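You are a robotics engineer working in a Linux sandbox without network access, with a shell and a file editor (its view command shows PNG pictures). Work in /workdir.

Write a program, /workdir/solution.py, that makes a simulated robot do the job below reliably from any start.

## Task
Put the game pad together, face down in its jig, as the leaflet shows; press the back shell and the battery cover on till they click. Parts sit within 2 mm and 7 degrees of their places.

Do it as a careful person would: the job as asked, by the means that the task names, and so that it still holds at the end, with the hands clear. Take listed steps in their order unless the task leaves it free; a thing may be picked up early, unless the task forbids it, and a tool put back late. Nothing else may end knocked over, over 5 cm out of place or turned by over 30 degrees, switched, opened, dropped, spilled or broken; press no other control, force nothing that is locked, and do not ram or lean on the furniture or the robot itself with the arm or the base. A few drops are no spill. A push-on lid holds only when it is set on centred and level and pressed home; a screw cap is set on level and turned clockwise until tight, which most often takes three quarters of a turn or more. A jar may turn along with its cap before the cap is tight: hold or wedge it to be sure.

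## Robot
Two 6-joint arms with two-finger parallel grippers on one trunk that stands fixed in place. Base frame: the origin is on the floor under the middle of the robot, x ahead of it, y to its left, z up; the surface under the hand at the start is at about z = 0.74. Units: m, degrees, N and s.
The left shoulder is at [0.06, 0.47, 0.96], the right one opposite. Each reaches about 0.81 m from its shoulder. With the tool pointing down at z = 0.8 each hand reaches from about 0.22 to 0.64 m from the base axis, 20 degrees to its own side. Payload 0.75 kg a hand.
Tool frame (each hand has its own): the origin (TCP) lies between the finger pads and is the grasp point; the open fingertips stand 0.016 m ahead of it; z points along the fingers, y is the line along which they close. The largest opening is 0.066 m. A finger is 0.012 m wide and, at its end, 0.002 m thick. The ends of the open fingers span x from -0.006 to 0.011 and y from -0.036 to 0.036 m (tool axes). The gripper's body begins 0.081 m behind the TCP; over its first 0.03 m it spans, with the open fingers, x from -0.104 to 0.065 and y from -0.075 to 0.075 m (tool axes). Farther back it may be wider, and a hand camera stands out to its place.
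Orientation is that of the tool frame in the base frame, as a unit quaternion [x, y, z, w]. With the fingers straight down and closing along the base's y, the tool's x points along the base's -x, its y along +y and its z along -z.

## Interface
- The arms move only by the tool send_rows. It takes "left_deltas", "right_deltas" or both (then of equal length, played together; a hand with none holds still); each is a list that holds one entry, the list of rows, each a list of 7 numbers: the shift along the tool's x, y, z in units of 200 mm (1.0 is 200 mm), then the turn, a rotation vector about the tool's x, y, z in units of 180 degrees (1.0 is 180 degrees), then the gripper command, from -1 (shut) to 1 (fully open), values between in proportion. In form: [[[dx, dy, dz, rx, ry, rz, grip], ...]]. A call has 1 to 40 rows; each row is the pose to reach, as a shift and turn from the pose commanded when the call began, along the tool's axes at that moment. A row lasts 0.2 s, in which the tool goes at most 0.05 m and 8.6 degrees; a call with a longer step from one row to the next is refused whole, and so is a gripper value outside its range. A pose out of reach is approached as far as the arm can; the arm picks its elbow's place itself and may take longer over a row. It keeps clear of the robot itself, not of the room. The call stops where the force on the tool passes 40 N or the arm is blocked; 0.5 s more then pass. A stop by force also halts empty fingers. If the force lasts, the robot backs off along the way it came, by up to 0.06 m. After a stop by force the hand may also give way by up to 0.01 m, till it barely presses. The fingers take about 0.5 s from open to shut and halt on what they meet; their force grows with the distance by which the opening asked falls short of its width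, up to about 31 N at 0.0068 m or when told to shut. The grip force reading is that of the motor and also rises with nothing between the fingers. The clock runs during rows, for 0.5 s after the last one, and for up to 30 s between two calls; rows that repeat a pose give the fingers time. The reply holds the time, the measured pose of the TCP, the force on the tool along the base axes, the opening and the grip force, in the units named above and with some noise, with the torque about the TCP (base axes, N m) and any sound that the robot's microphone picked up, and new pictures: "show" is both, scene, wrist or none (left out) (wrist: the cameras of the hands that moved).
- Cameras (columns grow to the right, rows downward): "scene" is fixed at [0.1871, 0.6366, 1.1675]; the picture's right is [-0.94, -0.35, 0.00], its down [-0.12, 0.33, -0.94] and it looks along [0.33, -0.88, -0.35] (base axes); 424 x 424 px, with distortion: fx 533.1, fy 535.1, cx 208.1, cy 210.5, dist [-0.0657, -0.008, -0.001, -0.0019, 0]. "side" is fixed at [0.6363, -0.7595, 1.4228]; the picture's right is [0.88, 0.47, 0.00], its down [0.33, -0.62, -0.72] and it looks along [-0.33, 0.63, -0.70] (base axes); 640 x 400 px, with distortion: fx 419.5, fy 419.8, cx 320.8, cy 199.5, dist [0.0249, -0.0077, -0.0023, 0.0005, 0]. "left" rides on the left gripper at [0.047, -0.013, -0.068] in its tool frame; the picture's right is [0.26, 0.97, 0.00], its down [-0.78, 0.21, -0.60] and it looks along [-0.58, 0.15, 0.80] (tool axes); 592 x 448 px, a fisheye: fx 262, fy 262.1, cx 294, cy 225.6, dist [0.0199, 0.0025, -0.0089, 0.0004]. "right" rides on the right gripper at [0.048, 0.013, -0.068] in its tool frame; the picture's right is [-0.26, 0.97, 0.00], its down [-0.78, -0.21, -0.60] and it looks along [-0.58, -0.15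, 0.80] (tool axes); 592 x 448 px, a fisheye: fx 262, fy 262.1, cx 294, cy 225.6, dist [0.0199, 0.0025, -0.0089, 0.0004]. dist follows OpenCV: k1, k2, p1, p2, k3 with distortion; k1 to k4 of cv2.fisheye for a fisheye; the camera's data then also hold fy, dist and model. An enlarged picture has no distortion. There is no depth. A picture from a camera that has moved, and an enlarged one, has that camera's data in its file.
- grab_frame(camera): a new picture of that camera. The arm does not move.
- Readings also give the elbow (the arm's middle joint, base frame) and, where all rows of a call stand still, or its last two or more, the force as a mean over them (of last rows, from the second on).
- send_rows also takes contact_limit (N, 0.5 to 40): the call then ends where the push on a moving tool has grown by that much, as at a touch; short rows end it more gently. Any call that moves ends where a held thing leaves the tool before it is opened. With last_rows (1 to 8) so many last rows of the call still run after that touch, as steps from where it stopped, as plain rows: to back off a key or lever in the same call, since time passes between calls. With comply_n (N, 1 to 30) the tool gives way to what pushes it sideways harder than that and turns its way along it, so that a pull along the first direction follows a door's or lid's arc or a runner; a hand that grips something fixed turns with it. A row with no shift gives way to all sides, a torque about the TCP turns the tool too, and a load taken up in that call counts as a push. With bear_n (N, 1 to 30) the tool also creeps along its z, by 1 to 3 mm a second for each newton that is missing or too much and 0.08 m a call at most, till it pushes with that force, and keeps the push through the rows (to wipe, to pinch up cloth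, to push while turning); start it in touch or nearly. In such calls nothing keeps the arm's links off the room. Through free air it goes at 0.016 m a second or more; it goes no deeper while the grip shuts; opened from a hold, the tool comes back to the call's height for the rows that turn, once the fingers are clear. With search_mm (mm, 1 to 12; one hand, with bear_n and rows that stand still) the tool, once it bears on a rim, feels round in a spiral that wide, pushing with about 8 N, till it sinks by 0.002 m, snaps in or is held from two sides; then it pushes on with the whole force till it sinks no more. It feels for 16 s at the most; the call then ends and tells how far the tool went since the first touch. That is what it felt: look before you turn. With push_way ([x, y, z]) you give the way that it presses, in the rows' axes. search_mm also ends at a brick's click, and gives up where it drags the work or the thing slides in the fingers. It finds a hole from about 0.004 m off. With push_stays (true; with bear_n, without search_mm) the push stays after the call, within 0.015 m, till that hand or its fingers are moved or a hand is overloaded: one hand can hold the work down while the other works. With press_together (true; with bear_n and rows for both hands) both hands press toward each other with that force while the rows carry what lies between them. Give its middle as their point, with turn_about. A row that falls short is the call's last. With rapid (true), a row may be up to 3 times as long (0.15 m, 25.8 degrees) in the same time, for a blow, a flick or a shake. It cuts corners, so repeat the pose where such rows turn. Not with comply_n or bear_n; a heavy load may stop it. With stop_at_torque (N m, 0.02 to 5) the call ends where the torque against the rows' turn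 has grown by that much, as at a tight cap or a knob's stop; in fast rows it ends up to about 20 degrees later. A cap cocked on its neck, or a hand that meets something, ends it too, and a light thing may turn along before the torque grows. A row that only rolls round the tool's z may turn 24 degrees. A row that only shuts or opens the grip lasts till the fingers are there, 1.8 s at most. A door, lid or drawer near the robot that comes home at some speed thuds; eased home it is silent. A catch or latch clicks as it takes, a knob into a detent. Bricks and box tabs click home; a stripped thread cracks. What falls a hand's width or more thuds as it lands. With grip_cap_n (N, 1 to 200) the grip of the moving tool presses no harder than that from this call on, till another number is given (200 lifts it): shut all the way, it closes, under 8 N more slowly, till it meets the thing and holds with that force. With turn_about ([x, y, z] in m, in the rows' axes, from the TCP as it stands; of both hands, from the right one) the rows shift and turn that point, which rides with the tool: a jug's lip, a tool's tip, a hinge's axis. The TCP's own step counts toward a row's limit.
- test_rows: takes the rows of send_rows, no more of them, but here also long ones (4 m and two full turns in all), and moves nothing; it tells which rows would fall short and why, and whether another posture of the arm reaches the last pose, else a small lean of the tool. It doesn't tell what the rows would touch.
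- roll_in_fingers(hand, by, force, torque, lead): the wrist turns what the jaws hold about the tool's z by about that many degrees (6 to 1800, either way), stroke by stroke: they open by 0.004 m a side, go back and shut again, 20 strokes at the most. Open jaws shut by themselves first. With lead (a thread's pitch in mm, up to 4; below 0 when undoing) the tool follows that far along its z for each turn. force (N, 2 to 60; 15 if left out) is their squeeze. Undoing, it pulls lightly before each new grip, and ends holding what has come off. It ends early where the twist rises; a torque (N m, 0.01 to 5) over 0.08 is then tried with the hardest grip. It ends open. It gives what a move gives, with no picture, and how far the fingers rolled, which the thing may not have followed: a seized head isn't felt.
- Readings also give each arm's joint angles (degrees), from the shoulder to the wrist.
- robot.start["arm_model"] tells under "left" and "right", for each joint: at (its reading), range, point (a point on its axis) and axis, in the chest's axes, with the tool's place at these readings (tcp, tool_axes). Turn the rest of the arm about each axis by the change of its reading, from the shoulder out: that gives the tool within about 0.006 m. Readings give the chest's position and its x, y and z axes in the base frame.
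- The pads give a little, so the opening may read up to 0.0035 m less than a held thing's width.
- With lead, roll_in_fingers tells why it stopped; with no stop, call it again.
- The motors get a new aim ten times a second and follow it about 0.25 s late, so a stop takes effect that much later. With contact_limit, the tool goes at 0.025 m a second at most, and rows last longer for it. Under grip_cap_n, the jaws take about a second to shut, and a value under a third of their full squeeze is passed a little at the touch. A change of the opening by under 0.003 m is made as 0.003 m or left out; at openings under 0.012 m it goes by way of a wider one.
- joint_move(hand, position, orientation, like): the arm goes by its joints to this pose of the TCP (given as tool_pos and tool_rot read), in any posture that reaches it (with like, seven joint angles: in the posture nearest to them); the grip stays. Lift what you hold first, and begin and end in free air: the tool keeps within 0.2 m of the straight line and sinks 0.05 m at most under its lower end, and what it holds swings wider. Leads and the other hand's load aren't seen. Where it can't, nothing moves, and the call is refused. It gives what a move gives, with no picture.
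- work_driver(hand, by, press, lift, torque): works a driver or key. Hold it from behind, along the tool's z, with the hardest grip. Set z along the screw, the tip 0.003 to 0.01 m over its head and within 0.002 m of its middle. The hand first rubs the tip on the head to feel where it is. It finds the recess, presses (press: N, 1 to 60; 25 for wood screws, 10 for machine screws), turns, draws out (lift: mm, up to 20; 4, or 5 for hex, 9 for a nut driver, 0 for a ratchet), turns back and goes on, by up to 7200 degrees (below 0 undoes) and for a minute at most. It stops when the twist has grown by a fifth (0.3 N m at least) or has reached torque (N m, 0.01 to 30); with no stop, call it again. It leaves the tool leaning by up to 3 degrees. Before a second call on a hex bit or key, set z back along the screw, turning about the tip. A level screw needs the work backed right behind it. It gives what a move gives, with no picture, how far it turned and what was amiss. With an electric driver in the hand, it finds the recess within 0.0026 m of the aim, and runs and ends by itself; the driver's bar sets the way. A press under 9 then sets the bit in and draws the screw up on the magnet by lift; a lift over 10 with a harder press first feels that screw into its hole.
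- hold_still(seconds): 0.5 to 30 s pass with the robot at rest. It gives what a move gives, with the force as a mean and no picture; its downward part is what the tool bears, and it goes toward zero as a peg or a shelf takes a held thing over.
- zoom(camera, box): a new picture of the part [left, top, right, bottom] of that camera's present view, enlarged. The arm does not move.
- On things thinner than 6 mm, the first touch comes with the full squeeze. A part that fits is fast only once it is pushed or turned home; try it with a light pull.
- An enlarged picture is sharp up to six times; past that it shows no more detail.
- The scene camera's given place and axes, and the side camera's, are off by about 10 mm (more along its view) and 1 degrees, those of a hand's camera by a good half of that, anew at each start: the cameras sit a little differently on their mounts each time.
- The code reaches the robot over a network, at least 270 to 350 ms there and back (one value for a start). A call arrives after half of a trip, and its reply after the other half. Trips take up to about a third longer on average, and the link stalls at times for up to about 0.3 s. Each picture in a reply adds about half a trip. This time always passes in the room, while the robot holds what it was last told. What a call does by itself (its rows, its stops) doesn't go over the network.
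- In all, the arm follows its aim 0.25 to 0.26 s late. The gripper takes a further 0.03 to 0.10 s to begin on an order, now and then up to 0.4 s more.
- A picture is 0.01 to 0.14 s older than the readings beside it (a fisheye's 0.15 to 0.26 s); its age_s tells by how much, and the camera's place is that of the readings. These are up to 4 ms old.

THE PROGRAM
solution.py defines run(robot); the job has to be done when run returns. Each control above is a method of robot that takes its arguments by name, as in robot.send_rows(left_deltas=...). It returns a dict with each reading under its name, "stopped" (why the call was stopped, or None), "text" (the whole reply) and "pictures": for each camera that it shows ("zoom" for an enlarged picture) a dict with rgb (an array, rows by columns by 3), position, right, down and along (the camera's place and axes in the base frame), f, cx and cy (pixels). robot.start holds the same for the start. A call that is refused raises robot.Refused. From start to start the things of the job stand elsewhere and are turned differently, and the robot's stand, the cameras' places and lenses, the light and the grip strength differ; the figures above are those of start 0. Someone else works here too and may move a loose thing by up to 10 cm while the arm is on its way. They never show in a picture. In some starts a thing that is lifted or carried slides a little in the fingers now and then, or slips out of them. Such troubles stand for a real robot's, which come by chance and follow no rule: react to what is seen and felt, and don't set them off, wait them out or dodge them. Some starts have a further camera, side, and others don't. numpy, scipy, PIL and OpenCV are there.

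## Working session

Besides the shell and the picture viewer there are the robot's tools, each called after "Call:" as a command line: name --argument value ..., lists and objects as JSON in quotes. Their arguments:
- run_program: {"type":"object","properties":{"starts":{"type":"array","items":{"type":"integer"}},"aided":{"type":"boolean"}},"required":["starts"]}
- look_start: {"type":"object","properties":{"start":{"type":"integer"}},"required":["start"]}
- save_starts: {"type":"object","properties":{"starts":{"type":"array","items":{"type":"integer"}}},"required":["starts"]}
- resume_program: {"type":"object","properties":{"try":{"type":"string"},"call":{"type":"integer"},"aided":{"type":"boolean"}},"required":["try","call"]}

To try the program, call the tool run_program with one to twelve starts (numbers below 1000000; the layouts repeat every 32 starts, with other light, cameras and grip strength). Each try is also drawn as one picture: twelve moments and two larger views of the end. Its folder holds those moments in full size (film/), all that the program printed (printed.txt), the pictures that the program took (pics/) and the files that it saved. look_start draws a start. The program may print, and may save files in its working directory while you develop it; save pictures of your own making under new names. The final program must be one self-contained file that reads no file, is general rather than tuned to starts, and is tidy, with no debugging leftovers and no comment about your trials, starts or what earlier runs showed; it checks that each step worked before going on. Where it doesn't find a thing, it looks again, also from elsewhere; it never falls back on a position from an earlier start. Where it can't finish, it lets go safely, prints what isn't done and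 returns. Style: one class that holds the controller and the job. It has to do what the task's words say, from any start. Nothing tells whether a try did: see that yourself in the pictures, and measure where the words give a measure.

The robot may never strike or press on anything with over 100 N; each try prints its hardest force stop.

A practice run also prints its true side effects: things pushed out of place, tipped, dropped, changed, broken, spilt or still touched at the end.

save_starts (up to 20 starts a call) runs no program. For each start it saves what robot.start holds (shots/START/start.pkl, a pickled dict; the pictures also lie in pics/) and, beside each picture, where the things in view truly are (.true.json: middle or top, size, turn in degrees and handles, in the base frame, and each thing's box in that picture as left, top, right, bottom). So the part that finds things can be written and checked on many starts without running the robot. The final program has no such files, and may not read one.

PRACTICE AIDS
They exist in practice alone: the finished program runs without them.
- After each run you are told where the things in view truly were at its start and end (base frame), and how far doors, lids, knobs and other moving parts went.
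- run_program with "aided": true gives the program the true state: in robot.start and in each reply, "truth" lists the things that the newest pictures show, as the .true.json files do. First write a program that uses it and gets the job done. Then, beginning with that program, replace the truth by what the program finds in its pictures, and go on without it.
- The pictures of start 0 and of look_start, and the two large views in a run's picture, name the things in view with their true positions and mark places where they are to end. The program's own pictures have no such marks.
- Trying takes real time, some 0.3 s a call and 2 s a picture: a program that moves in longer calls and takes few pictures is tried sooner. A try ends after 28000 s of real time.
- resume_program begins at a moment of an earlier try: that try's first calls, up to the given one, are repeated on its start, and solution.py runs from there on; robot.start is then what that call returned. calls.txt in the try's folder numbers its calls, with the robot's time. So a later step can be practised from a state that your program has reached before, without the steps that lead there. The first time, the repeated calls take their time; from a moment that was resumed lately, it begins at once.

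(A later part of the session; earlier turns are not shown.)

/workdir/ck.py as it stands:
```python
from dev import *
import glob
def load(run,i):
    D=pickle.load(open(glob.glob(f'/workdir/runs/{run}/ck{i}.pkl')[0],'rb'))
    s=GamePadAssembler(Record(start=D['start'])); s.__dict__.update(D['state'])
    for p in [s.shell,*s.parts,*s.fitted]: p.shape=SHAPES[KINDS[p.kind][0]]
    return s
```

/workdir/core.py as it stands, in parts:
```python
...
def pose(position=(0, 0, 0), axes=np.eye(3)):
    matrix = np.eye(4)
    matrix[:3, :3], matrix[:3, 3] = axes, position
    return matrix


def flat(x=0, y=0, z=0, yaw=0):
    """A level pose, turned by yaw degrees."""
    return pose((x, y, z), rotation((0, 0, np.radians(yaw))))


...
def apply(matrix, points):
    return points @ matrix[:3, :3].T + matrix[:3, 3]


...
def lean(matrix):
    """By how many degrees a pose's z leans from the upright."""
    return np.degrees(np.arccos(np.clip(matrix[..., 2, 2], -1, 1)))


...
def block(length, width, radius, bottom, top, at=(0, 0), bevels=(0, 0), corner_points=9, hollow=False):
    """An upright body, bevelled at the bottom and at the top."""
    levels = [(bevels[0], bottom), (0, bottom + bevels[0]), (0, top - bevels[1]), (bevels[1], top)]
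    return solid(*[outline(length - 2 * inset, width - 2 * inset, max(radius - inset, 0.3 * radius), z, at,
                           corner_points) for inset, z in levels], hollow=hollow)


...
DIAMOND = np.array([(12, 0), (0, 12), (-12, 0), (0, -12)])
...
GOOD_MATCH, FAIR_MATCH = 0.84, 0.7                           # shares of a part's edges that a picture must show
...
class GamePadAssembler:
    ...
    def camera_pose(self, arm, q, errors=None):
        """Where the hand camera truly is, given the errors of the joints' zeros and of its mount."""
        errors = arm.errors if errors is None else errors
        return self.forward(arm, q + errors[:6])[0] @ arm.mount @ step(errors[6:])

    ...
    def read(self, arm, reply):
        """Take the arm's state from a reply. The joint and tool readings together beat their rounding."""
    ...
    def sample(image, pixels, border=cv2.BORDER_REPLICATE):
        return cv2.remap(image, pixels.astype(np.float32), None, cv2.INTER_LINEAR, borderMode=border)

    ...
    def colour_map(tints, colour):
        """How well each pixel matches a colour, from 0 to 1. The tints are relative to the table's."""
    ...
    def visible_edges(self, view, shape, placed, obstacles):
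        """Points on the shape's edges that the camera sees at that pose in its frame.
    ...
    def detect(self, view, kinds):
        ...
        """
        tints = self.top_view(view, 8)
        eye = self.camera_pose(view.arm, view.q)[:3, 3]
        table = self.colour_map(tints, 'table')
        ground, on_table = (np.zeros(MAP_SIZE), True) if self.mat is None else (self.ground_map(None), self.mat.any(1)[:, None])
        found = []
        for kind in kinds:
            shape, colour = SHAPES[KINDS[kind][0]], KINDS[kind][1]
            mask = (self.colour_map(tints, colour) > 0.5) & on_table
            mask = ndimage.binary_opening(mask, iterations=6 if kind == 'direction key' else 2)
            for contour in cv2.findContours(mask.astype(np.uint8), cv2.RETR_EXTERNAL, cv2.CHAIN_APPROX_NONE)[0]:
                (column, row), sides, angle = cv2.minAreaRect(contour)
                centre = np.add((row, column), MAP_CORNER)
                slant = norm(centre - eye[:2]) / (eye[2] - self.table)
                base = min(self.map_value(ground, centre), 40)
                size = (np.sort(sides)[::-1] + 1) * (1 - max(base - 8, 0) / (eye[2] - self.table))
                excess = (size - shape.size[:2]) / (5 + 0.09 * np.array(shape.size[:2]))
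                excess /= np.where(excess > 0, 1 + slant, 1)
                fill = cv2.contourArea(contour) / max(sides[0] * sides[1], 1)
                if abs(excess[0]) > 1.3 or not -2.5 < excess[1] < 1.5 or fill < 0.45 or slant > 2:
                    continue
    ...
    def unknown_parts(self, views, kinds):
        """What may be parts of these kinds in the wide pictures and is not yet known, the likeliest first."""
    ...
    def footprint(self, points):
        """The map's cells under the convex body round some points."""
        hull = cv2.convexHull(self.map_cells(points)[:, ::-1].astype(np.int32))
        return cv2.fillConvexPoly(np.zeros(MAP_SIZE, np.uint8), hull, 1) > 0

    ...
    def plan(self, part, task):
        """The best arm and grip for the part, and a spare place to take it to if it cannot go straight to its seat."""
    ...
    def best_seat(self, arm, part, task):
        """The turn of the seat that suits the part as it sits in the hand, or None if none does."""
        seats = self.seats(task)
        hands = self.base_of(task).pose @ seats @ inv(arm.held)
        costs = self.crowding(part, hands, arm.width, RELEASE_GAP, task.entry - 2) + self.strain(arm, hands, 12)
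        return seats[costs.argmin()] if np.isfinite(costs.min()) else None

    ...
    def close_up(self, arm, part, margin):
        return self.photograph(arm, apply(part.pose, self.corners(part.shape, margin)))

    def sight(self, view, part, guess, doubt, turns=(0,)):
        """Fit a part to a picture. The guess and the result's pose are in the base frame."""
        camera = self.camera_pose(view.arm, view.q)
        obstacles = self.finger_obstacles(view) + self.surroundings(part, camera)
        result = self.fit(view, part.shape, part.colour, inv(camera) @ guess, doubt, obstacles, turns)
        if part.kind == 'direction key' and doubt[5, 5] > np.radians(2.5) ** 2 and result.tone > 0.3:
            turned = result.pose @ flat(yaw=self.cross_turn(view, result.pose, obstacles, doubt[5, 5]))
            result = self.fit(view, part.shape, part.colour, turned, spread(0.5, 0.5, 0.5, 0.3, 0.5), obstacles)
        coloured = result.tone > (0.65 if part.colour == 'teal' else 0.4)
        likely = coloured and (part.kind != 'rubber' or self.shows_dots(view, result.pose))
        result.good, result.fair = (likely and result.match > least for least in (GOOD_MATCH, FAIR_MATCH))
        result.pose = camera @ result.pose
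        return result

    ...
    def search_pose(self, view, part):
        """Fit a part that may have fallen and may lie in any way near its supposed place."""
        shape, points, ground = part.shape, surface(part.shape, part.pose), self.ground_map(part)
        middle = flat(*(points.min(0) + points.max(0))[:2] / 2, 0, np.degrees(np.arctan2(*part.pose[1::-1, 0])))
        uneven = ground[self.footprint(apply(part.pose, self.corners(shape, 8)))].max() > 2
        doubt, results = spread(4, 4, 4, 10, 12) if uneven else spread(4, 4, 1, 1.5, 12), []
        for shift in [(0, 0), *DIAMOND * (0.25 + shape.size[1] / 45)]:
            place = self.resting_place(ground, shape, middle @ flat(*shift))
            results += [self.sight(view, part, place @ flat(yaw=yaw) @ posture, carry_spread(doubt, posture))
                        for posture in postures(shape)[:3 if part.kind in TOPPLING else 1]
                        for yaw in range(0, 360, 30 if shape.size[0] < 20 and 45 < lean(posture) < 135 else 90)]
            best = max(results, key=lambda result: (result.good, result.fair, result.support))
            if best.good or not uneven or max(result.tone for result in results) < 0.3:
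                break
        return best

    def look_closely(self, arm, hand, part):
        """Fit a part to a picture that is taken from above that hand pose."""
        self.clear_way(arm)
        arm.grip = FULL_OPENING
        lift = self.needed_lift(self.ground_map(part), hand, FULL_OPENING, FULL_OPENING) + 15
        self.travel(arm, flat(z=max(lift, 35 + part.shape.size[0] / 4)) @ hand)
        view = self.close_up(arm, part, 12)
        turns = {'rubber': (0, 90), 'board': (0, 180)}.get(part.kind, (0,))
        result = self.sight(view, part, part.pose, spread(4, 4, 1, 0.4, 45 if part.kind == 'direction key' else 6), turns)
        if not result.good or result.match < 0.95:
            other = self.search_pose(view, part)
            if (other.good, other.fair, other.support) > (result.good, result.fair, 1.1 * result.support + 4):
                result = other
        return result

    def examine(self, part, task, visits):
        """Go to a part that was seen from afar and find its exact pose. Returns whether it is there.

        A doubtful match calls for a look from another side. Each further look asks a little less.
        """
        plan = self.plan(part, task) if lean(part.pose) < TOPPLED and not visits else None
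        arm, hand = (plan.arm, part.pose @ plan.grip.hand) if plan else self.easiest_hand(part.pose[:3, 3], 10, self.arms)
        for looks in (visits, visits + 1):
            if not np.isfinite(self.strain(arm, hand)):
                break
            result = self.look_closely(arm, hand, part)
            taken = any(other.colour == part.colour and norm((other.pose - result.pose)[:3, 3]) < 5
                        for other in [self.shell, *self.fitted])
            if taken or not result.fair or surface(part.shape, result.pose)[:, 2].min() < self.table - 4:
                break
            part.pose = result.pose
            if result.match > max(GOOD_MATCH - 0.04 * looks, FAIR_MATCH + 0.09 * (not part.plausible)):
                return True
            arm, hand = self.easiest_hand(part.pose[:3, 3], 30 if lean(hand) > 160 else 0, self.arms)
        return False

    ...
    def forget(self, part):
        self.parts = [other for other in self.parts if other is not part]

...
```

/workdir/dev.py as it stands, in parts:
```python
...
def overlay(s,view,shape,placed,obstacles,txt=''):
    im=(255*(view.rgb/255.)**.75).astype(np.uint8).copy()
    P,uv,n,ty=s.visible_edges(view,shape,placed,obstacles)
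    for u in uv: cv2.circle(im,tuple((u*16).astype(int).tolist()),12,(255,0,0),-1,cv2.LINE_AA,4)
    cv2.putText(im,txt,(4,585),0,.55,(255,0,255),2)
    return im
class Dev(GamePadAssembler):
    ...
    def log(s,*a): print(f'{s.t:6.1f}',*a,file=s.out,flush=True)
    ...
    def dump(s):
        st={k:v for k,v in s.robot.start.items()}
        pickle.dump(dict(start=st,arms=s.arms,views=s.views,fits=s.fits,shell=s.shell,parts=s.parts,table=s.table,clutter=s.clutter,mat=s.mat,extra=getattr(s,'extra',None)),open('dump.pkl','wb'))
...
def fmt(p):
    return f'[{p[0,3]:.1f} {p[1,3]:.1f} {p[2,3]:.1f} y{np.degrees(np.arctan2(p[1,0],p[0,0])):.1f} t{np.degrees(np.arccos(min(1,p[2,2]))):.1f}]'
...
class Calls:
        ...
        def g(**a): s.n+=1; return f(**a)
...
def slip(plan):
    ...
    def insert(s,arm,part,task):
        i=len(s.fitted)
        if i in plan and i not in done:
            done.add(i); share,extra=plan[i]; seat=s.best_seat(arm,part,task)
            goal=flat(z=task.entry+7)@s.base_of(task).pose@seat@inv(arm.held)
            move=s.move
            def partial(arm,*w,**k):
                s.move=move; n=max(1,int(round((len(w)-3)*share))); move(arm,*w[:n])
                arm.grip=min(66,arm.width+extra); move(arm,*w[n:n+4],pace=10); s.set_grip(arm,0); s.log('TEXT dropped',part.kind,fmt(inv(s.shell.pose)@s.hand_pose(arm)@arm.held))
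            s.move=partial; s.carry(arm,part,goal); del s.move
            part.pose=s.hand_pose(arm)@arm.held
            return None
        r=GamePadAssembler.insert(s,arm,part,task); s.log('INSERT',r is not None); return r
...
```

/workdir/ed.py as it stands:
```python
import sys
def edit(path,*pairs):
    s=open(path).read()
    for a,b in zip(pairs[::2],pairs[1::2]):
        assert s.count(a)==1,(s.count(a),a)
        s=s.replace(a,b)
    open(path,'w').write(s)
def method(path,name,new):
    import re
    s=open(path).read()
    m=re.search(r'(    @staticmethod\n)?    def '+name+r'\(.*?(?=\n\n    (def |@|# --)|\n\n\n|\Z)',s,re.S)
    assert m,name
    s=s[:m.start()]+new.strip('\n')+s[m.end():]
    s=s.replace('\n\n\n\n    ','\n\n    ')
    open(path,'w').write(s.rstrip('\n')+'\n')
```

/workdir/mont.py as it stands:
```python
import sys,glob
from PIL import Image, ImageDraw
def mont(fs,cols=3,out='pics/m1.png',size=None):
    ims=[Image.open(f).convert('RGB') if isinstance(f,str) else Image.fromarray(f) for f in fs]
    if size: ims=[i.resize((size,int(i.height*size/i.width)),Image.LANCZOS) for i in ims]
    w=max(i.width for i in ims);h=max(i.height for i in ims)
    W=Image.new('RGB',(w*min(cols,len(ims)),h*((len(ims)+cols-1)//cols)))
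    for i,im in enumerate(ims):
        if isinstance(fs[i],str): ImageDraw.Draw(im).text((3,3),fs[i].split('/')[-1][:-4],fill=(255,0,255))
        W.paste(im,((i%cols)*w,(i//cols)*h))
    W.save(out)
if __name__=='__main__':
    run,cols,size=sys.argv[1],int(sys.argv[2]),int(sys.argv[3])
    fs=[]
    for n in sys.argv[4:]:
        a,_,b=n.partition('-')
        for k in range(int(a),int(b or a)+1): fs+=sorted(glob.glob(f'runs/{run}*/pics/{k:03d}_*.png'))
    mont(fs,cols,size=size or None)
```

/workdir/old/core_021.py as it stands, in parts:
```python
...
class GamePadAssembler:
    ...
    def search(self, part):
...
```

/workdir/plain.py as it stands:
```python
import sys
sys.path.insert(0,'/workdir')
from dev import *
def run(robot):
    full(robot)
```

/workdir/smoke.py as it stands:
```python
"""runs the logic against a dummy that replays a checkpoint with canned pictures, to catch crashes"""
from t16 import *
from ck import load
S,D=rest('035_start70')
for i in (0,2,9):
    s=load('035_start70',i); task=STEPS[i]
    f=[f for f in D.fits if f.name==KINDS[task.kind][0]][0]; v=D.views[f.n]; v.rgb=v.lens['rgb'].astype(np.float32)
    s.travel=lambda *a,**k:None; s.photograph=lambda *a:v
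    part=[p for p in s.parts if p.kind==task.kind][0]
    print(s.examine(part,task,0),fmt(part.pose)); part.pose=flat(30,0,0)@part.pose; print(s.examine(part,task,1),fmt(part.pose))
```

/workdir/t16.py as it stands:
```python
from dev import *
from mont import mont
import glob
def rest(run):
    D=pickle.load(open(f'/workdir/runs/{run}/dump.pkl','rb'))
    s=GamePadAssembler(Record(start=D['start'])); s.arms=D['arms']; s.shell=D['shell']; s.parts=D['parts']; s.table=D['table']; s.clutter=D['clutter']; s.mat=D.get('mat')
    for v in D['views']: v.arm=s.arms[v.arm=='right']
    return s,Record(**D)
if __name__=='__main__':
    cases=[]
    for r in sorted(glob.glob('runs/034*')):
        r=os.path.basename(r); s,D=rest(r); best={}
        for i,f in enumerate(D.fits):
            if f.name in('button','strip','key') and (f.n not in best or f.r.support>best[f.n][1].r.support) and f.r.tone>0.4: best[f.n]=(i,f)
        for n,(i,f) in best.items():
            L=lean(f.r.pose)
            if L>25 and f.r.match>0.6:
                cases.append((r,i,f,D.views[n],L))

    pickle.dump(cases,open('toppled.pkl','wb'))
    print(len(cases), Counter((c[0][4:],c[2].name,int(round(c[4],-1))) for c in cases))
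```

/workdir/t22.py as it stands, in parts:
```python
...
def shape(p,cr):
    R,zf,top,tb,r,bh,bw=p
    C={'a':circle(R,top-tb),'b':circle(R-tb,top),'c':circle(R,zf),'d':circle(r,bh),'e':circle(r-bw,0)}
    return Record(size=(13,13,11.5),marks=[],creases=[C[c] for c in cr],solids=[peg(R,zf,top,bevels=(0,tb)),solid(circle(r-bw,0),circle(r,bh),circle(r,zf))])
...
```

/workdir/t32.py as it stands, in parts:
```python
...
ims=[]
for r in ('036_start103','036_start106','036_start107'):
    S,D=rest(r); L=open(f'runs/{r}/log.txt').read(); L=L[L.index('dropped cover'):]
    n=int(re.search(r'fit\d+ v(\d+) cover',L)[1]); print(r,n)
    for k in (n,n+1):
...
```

View /workdir/pics/m1.png

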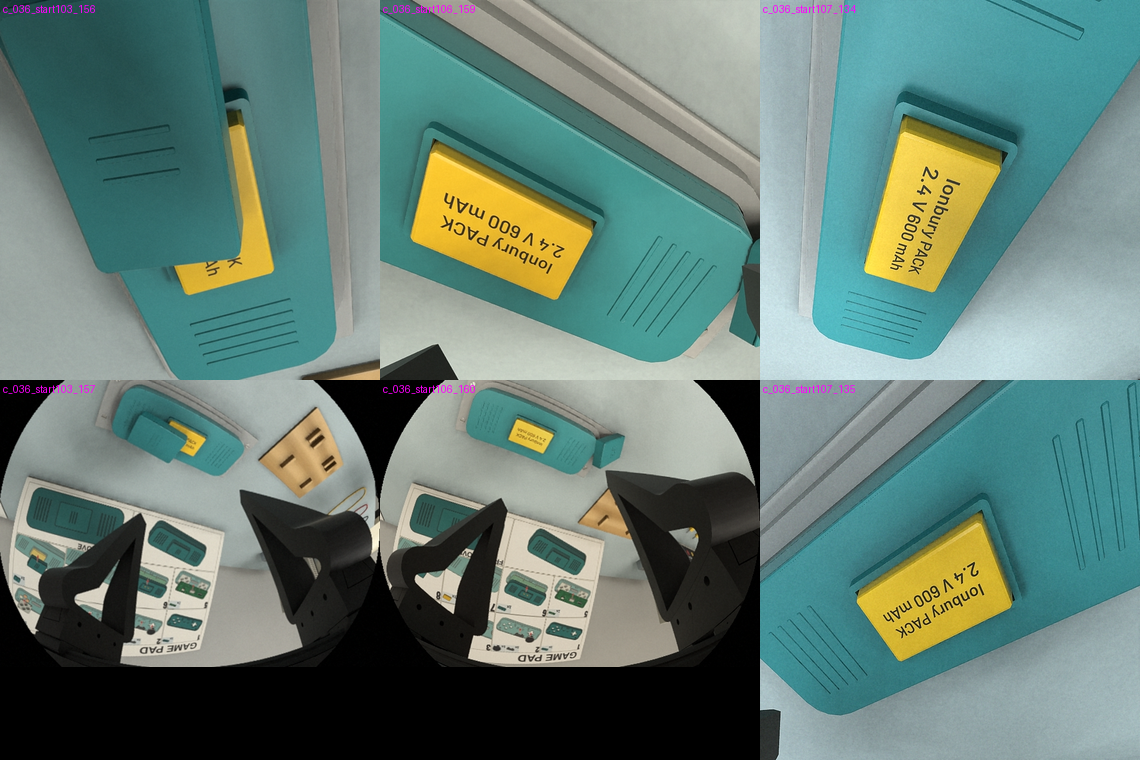

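```bash
cd /workdir && cat > e2.py <<'E'
from ed import *
edit('core.py',
"""            mask = (self.colour_map(tints, colour) > 0.5) & on_table
""","""            mask = (self.colour_map(tints, colour) > 0.5) & on_table
            if kind == 'cover' and self.fitted:
                rays = apply(self.shell.pose, block(150, 62, 15, 10, 35).points) - eye
                mask &= ~self.footprint(eye + rays * (self.table + 8 - eye[2]) / rays[:, 2:])
""")
edit('core.py',
"""        for shift in [(0, 0), *DIAMOND * (0.25 + shape.size[1] / 45)]:
""","""        ring = DIAMOND * (0.25 + shape.size[1] / 45)
        for shift in [(0, 0), *ring, *ring @ [(1, 1), (-1, 1)], *2 * ring]:
""")
edit('core.py',
"""        view = self.close_up(arm, part, 12)
""","""        view = self.close_up(arm, part, 12 + part.shape.size[1] / 3)
""")
E
python e2.py && cat > t33.py <<'E'
from t16 import *
from ck import load
import re
ims=[]
for r in ('036_start103','036_start106','036_start107'):
    S,D=rest(r); s=load(r,11); L=open(f'runs/{r}/log.txt').read(); L=L[L.index('dropped cover'):]
    n=int(re.search(r'fit\d+ v(\d+) cover',L)[1]); m=re.search(r'cover \[(\S+) (\S+) (\S+) y(\S+) ',L)
    part=[p for p in s.parts if p.kind=='cover'][0]; s.forget(part); part.pose=flat(*map(float,m.groups()))
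    v=D.views[n]; v.rgb=v.lens['rgb'].astype(np.float32); t=time.time()
    res=s.search_pose(v,part); print(r,fmt(res.pose),res.good,res.fair,round(res.match,2),round(res.tone,2),round(time.time()-t))
    cam=s.camera_pose(v.arm,v.q); cv2.imwrite(f'pics/c_{r}.png',overlay(s,v,part.shape,inv(cam)@res.pose,[])[...,::-1]); ims.append(f'pics/c_{r}.png')
    wide=[v for v in D.views[n:] if v.lens.get('model')=='fisheye'][:9]
    for v in wide:
        v.rgb=v.lens['rgb'].astype(np.float32); print('  ',[(p.pose[:3,3].round().astype(int).tolist(),round(p.doubt,1)) for p in s.unknown_parts([v],['cover'])],end='')
    print()
mont(ims,3,size=380)
E
python t33.py
```

```text
036_start103 [1.2 1.9 740.5 y180.0 t0.0] False False 0.0 1.0 1
   []   []   []   []   []   []   []   []   []
036_start106 [-19.0 -10.5 739.5 y5.9 t0.0] False False 0.0 1.0 0
   [([463, 6, 740], np.float64(1.2))]   [([464, -3, 744], np.float64(5.1))]   [([463, 5, 740], np.float64(1.3))]   [([463, 13, 740], np.float64(2.5))]   [([457, 7, 740], np.float64(1.7))]   [([461, -6, 744], np.float64(5.0))]   [([457, -3, 744], np.float64(1.3))]   [([450, 1, 744], np.float64(4.8))]   [([454, 0, 744], np.float64(1.8))]
036_start107 [0.4 -1.4 741.1 y0.1 t0.0] False False 0.0 1.0 0
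   [([387, -2, 741], np.float64(0.9))]   [([543, -6, 741], np.float64(1.5))]   [([549, -6, 741], np.float64(1.4))]   [([528, -9, 741], np.float64(6.3))]   [([545, -9, 741], np.float64(2.3))]   []
```

View /workdir/pics/m1.png

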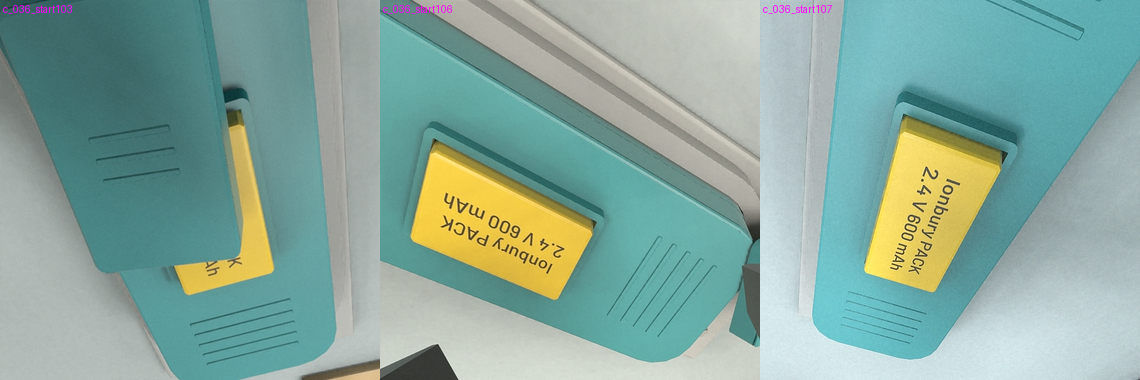

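```bash
cd /workdir && sed -i "s/m=re.search(r'cover \\\\\[/m=re.search(r'PLAN (?:none )?cover \\\\[/" t33.py && sed -i '/wide=\[/,/print()/d' t33.py && grep -n "m=re" t33.py && python t33.py
```

```text
7:    n=int(re.search(r'fit\d+ v(\d+) cover',L)[1]); m=re.search(r'PLAN (?:none )?cover \[(\S+) (\S+) (\S+) y(\S+) ',L)
036_start103 [483.3 -79.3 779.9 y85.3 t10.3] True True 0.87 0.98 57
036_start106 [460.6 -89.6 779.8 y90.7 t19.4] False True 0.75 0.7 59
036_start107 [478.1 -10.9 779.5 y-89.7 t1.7] False True 0.83 0.79 62
```

View /workdir/pics/m1.png

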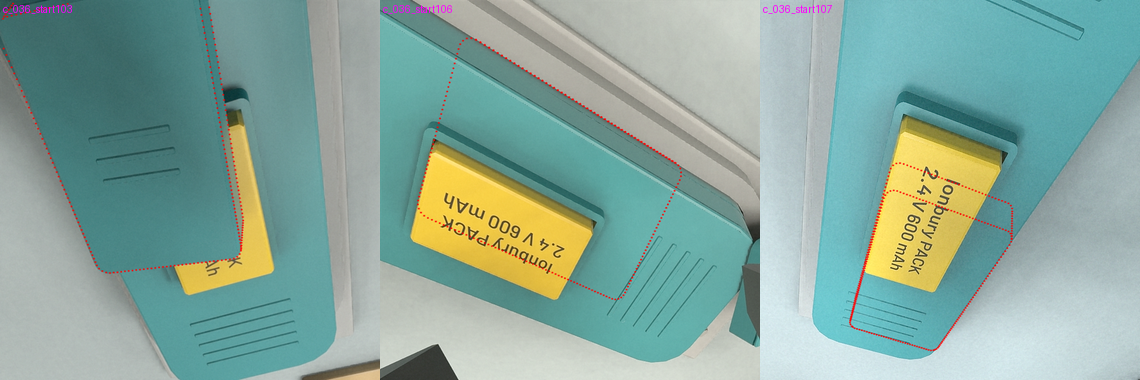

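```bash
cd /workdir && cat > t34.py <<'E'
from t16 import *
# collect fits with their edge profiles
out=[]
for r in sorted(glob.glob('runs/036*'))+sorted(glob.glob('runs/035*'))[::2]:
    r=os.path.basename(r); s,D=rest(r); by={}
    for i,f in enumerate(D.fits):
        if f.name not in('fingers','front shell') and f.r.match>0.68 and f.r.tone>0.4: by.setdefault((f.n,f.name),[]).append((i,f))
    for (n,name),fs in by.items():
        v=D.views[n]; rgb=v.lens['rgb'].astype(np.float32); v.rgb=rgb
        edges=cv2.GaussianBlur(np.sqrt(rgb/rgb.mean()*30000),(0,0),0.8)
        fs.sort(key=lambda x:-x[1].r.support); keep=[]
        for i,f in fs:
            c=lambda f:apply(f.r.pose,np.array([0,0,SHAPES[name].size[2]/2]))
            if any(norm(c(f)-c(g))<2 and f.r.pose[:3,2]@g.r.pose[:3,2]>0.98 for _,g in keep): continue
            keep.append((i,f))
            if len(keep)>4: break
        for rank,(i,f) in enumerate(keep):
            P=inv(f.camera)@f.r.pose
            if P[2,3]<20: continue
            pts,px,nr,ty=s.visible_edges(v,SHAPES[name],P,f.obstacles)
            if len(pts)<15: continue
            off=np.arange(-12,13)
            prof=np.mean([s.sample(edges,(px+k*nr[:,::-1]*(1,-1))[:,None]+off[:,None]*nr[:,None]) for k in(-1.5,0,1.5)],axis=0)
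            out.append(Record(run=r,n=n,i=i,name=name,rank=rank,nfits=len(fs),m=f.r.match,t=f.r.tone,sup=f.r.support,prof=prof.astype(np.float16),ty=ty,scale=v.lens['f']/P[2,3],lean=lean(f.r.pose),
               search=sum(g.n==n for g in D.fits)>9))
        del v.rgb
pickle.dump(out,open('prof.pkl','wb')); print(len(out))
E
time python t34.py
```

```text
1643
real	0m26.943s
user	0m20.901s
sys	0m1.982s
```

```bash
cd /workdir && cat > t35.py <<'E'
from t16 import *
out=pickle.load(open('prof.pkl','rb'))
def crisp(prof,k=3.0,w=3):
    p=prof.astype(np.float32)
    g=norm(ndimage.uniform_filter1d(p[:,2:]-p[:,:-2],w,axis=0),axis=2)
    noise=np.percentile(g,25)
    return (g[:,9:14].max(1)>k*noise).mean()
def crisp2(prof,k=1.5,w=3):
    p=prof.astype(np.float32)
    g=norm(ndimage.uniform_filter1d(p[:,2:]-p[:,:-2],w,axis=0),axis=2)
    return (g[:,10:13].max(1)>k*np.median(g,axis=1)).mean()
def crisp3(prof,k=1.5,w=5):
    p=prof.astype(np.float32)
    g=norm(ndimage.uniform_filter1d(p[:,2:]-p[:,:-2],w,axis=0),axis=2)
    return (g[:,10:13].max(1)>k*np.percentile(g,70,axis=1)).mean()
if __name__=='__main__':
  for nm,fn in [('m',None),('c3',lambda p:crisp(p,3)),('c4',lambda p:crisp(p,4,5)),('d2',lambda p:crisp2(p,2)),('d2w5',lambda p:crisp2(p,2,5)),('e1.3',lambda p:crisp3(p,1.3))]:
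    print(nm)
    for name in ('button','strip','key','rubber','battery','cover','back shell','board'):
        T=[o for o in out if o.name==name and o.rank==0 and not o.search and o.m>0.84]
        F=[o for o in out if o.name==name and o.rank>0 and o.search]
        sc=lambda L:np.array([o.m if fn is None else fn(o.prof) for o in L])
        t,f=sc(T),sc(F)
        if len(f)>3: print(f'  {name:10s} n{len(t)}/{len(f)} true',np.percentile(t,[0,3,10,50]),'false',np.percentile(f,[50,90,97,100]),'overlap %.2f'%(f>np.percentile(t,3)).mean())
E
python t35.py
```

```text
m
  button     n363/26 true [0.84 0.87 0.9  0.98] false [0.71 0.75 0.91 0.93] overlap 0.08
  strip      n93/49 true [0.84 0.89 0.94 0.99] false [0.78 0.83 0.84 0.85] overlap 0.00
  key        n102/9 true [0.85 0.86 0.87 0.97] false [0.75 0.93 0.94 0.94] overlap 0.33
  cover      n111/20 true [0.87 0.89 0.91 0.98] false [0.74 0.8  0.82 0.85] overlap 0.00
c3
  button     n363/26 true [0.52 0.93 0.96 1.  ] false [0.79 0.9  1.   1.  ] overlap 0.08
  strip      n93/49 true [0.89 0.94 0.98 1.  ] false [0.69 0.78 0.8  0.81] overlap 0.00
  key        n102/9 true [0.79 0.92 0.94 0.99] false [0.83 0.94 0.97 0.99] overlap 0.22
  cover      n111/20 true [0.52 0.79 0.93 1.  ] false [0.66 0.75 0.8  0.86] overlap 0.05
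c4
  button     n363/26 true [0.4  0.88 0.93 0.99] false [0.79 0.89 1.   1.  ] overlap 0.12
  strip      n93/49 true [0.87 0.9  0.97 1.  ] false [0.62 0.75 0.8  0.84] overlap 0.00
  key        n102/9 true [0.74 0.88 0.91 0.98] false [0.81 0.95 0.98 0.99] overlap 0.33
  cover      n111/20 true [0.41 0.76 0.89 1.  ] false [0.62 0.72 0.79 0.87] overlap 0.05
d2
  button     n363/26 true [0.35 0.83 0.88 0.96] false [0.63 0.77 0.93 0.96] overlap 0.12
  strip      n93/49 true [0.88 0.89 0.93 0.97] false [0.55 0.66 0.78 0.79] overlap 0.00
  key        n102/9 true [0.67 0.72 0.78 0.92] false [0.7  0.91 0.91 0.91] overlap 0.33
  cover      n111/20 true [0.33 0.71 0.84 0.98] false [0.52 0.72 0.76 0.8 ] overlap 0.20
d2w5
  button     n363/26 true [0.34 0.82 0.88 0.96] false [0.61 0.77 0.92 0.96] overlap 0.08
  strip      n93/49 true [0.89 0.9  0.93 0.97] false [0.55 0.67 0.79 0.79] overlap 0.00
  key        n102/9 true [0.7  0.73 0.76 0.92] false [0.74 0.91 0.92 0.92] overlap 0.56
  cover      n111/20 true [0.28 0.71 0.86 0.98] false [0.53 0.73 0.77 0.81] overlap 0.20
e1.3
  button     n363/26 true [0.33 0.8  0.86 0.96] false [0.62 0.78 0.94 0.95] overlap 0.12
  strip      n93/49 true [0.87 0.89 0.92 0.98] false [0.56 0.69 0.81 0.83] overlap 0.00
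  key        n102/9 true [0.65 0.7  0.73 0.9 ] false [0.55 0.87 0.87 0.88] overlap 0.33
  cover      n111/20 true [0.33 0.71 0.81 0.98] false [0.55 0.74 0.76 0.76] overlap 0.15
```

```bash
cd /workdir && sed -i "s/(0.65 if part.colour == 'teal' else 0.4)/(0.85 if part.colour == 'teal' else 0.4)/" core.py && cat > t36.py <<'E'
from t16 import *
from ck import load
import re
for r,k in (('036_start106',0),('036_start107',0),('036_start107',1)):
    S,D=rest(r); s=load(r,11); L=open(f'runs/{r}/log.txt').read(); L=L[L.index('dropped cover'):]
    n=int(re.search(r'fit\d+ v(\d+) cover',L)[1])+k; m=re.search(r'PLAN (?:none )?cover \[(\S+) (\S+) (\S+) y(\S+) ',L)
    part=[p for p in s.parts if p.kind=='cover'][0]; s.forget(part); part.pose=flat(*map(float,m.groups()))
    v=D.views[n]; v.rgb=v.lens['rgb'].astype(np.float32); R=[]; sight=s.sight
    def sg(*a,**k):
        x=sight(*a,**k); R.append(x); return x
    s.sight=sg; res=s.search_pose(v,part)
    print(r,sorted([(round(float(x.match),2),round(float(x.tone),2),int(lean(x.pose))) for x in R if x.tone>0.8])[::-1][:5])
E
python t36.py; grep -h -B3 "EXAMINE" runs/03[45]*/log.txt | grep -E "fit.* (cover|back shell) " | awk '{print $(NF-11),$(NF-10),$(NF-9)}' | head -0; python - <<'E'
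import glob,re,numpy as np
for name in('cover','back shell'):
  V=[]
  for r in glob.glob('/workdir/runs/03[35]*'):
    L=open(r+'/log.txt').read()
    V+=[(float(a),float(b)) for a,b in re.findall(name+r' m([\d.]+) t([\d.]+)[^\n]*\n[^\n]*(?:EXAMINE|SEATING) True',L)]
  V=np.array(V); print(name,len(V),np.percentile(V,[0,5,50],axis=0).T.round(2).tolist())
E
```

```text
036_start106 [(0.64, 0.98, 7), (0.64, 0.88, 6), (0.62, 0.98, 7), (0.62, 0.88, 6), (0.6, 0.96, 15)]
036_start107 [(0.75, 0.87, 13), (0.75, 0.86, 13), (0.75, 0.81, 6), (0.73, 0.81, 6), (0.72, 0.82, 8)]
036_start107 [(0.83, 1.0, 68), (0.83, 0.81, 33), (0.83, 0.81, 33), (0.79, 0.88, 3), (0.78, 0.87, 179)]
cover 36 [[0.84, 0.88, 0.98], [1.0, 1.0, 1.0]]
back shell 36 [[0.85, 0.85, 0.94], [0.99, 1.0, 1.0]]
```

```bash
cd /workdir && cat > e2.py <<'E'
from ed import *
edit('core.py',
"""        ring = DIAMOND * (0.25 + shape.size[1] / 45)
        for shift in [(0, 0), *ring, *ring @ [(1, 1), (-1, 1)], *2 * ring]:
""","""        ring = DIAMOND * (0.25 + shape.size[1] / 45)
        farther = [*ring @ [(1, 1), (-1, 1)], *2 * ring] if part.colour == self.shell.colour else []
        for shift in [(0, 0), *ring, *farther]:
""")
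edit('core.py',
"""            if result.match > max(GOOD_MATCH - 0.04 * looks, FAIR_MATCH + 0.09 * (not part.plausible)):
                return True
""","""            on_shell = part.colour == self.shell.colour and part.pose[2, 3] > self.table + 25
            if result.match > max(GOOD_MATCH - 0.04 * looks * (not on_shell), FAIR_MATCH + 0.09 * (not part.plausible)):
                return True
""",
"""        A doubtful match calls for a look from another side. Each further look asks a little less.
""","""        A doubtful match calls for a look from another side. Each further look asks a little less,
        except where the part lies on a shell of its own colour.
""")
edit('dev.py',
"""            done.add(i); share,extra=plan[i]; seat=s.best_seat(arm,part,task)
""","""            share,extra=plan[i]; seat=s.best_seat(arm,part,task)
            if seat is None: return None
            done.add(i)
""")
E
python e2.py && python smoke.py && python t24.py 2>&1 | tail -4 && cp plain.py solution.py
```

```text
True [343.3 38.1 739.6 y-112.5 t0.1]
False [373.3 38.1 739.6 y-112.5 t0.1]
True [290.4 -107.7 740.1 y-44.4 t0.2]
False [320.4 -107.7 740.1 y-44.4 t0.2]
True [489.6 -282.7 739.5 y-28.3 t0.0]
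False [519.6 -282.7 739.5 y-28.3 t0.0]
  File "/workdir/t24.py", line 2, in <module>
    rng=np.random.default_rng(int(sys.argv[1]))
                                  ~~~~~~~~^^^
IndexError: list index out of range
```

```bash
cd /workdir && timeout 500 python t24.py 1 2>&1 | tail -12 | cut -c1-200
```

```text
035_start33 start strip [622.5 -74.1 751.5 y-102.9 t180.0] ['180'] none
035_start33 orange button [515.9 -176.5 752.7 y48.8 t180.0] ['180'] none
035_start40 direction key [587.6 16.1 754.1 y-30.7 t75.3] ['75', 'r75/c57', 'a pose is out of reach'] unreach
[(('cover', 'ok1'), 3), (('cover', 'ok2'), 9), (('cream', 'ok1'), 3), (('cream', 'ok2'), 9), (('direc', 'ok1'), 6), (('direc', 'ok2'), 5), (('direc', 'unreach'), 1), (('orang', 'none'), 1), (('orang',
{'button': [0, 80, 180], 'key': [0, 75, 180], 'strip': [0, 76, 180], 'cover': [0, 90, 180], 'battery': [0, 90, 180]}
```

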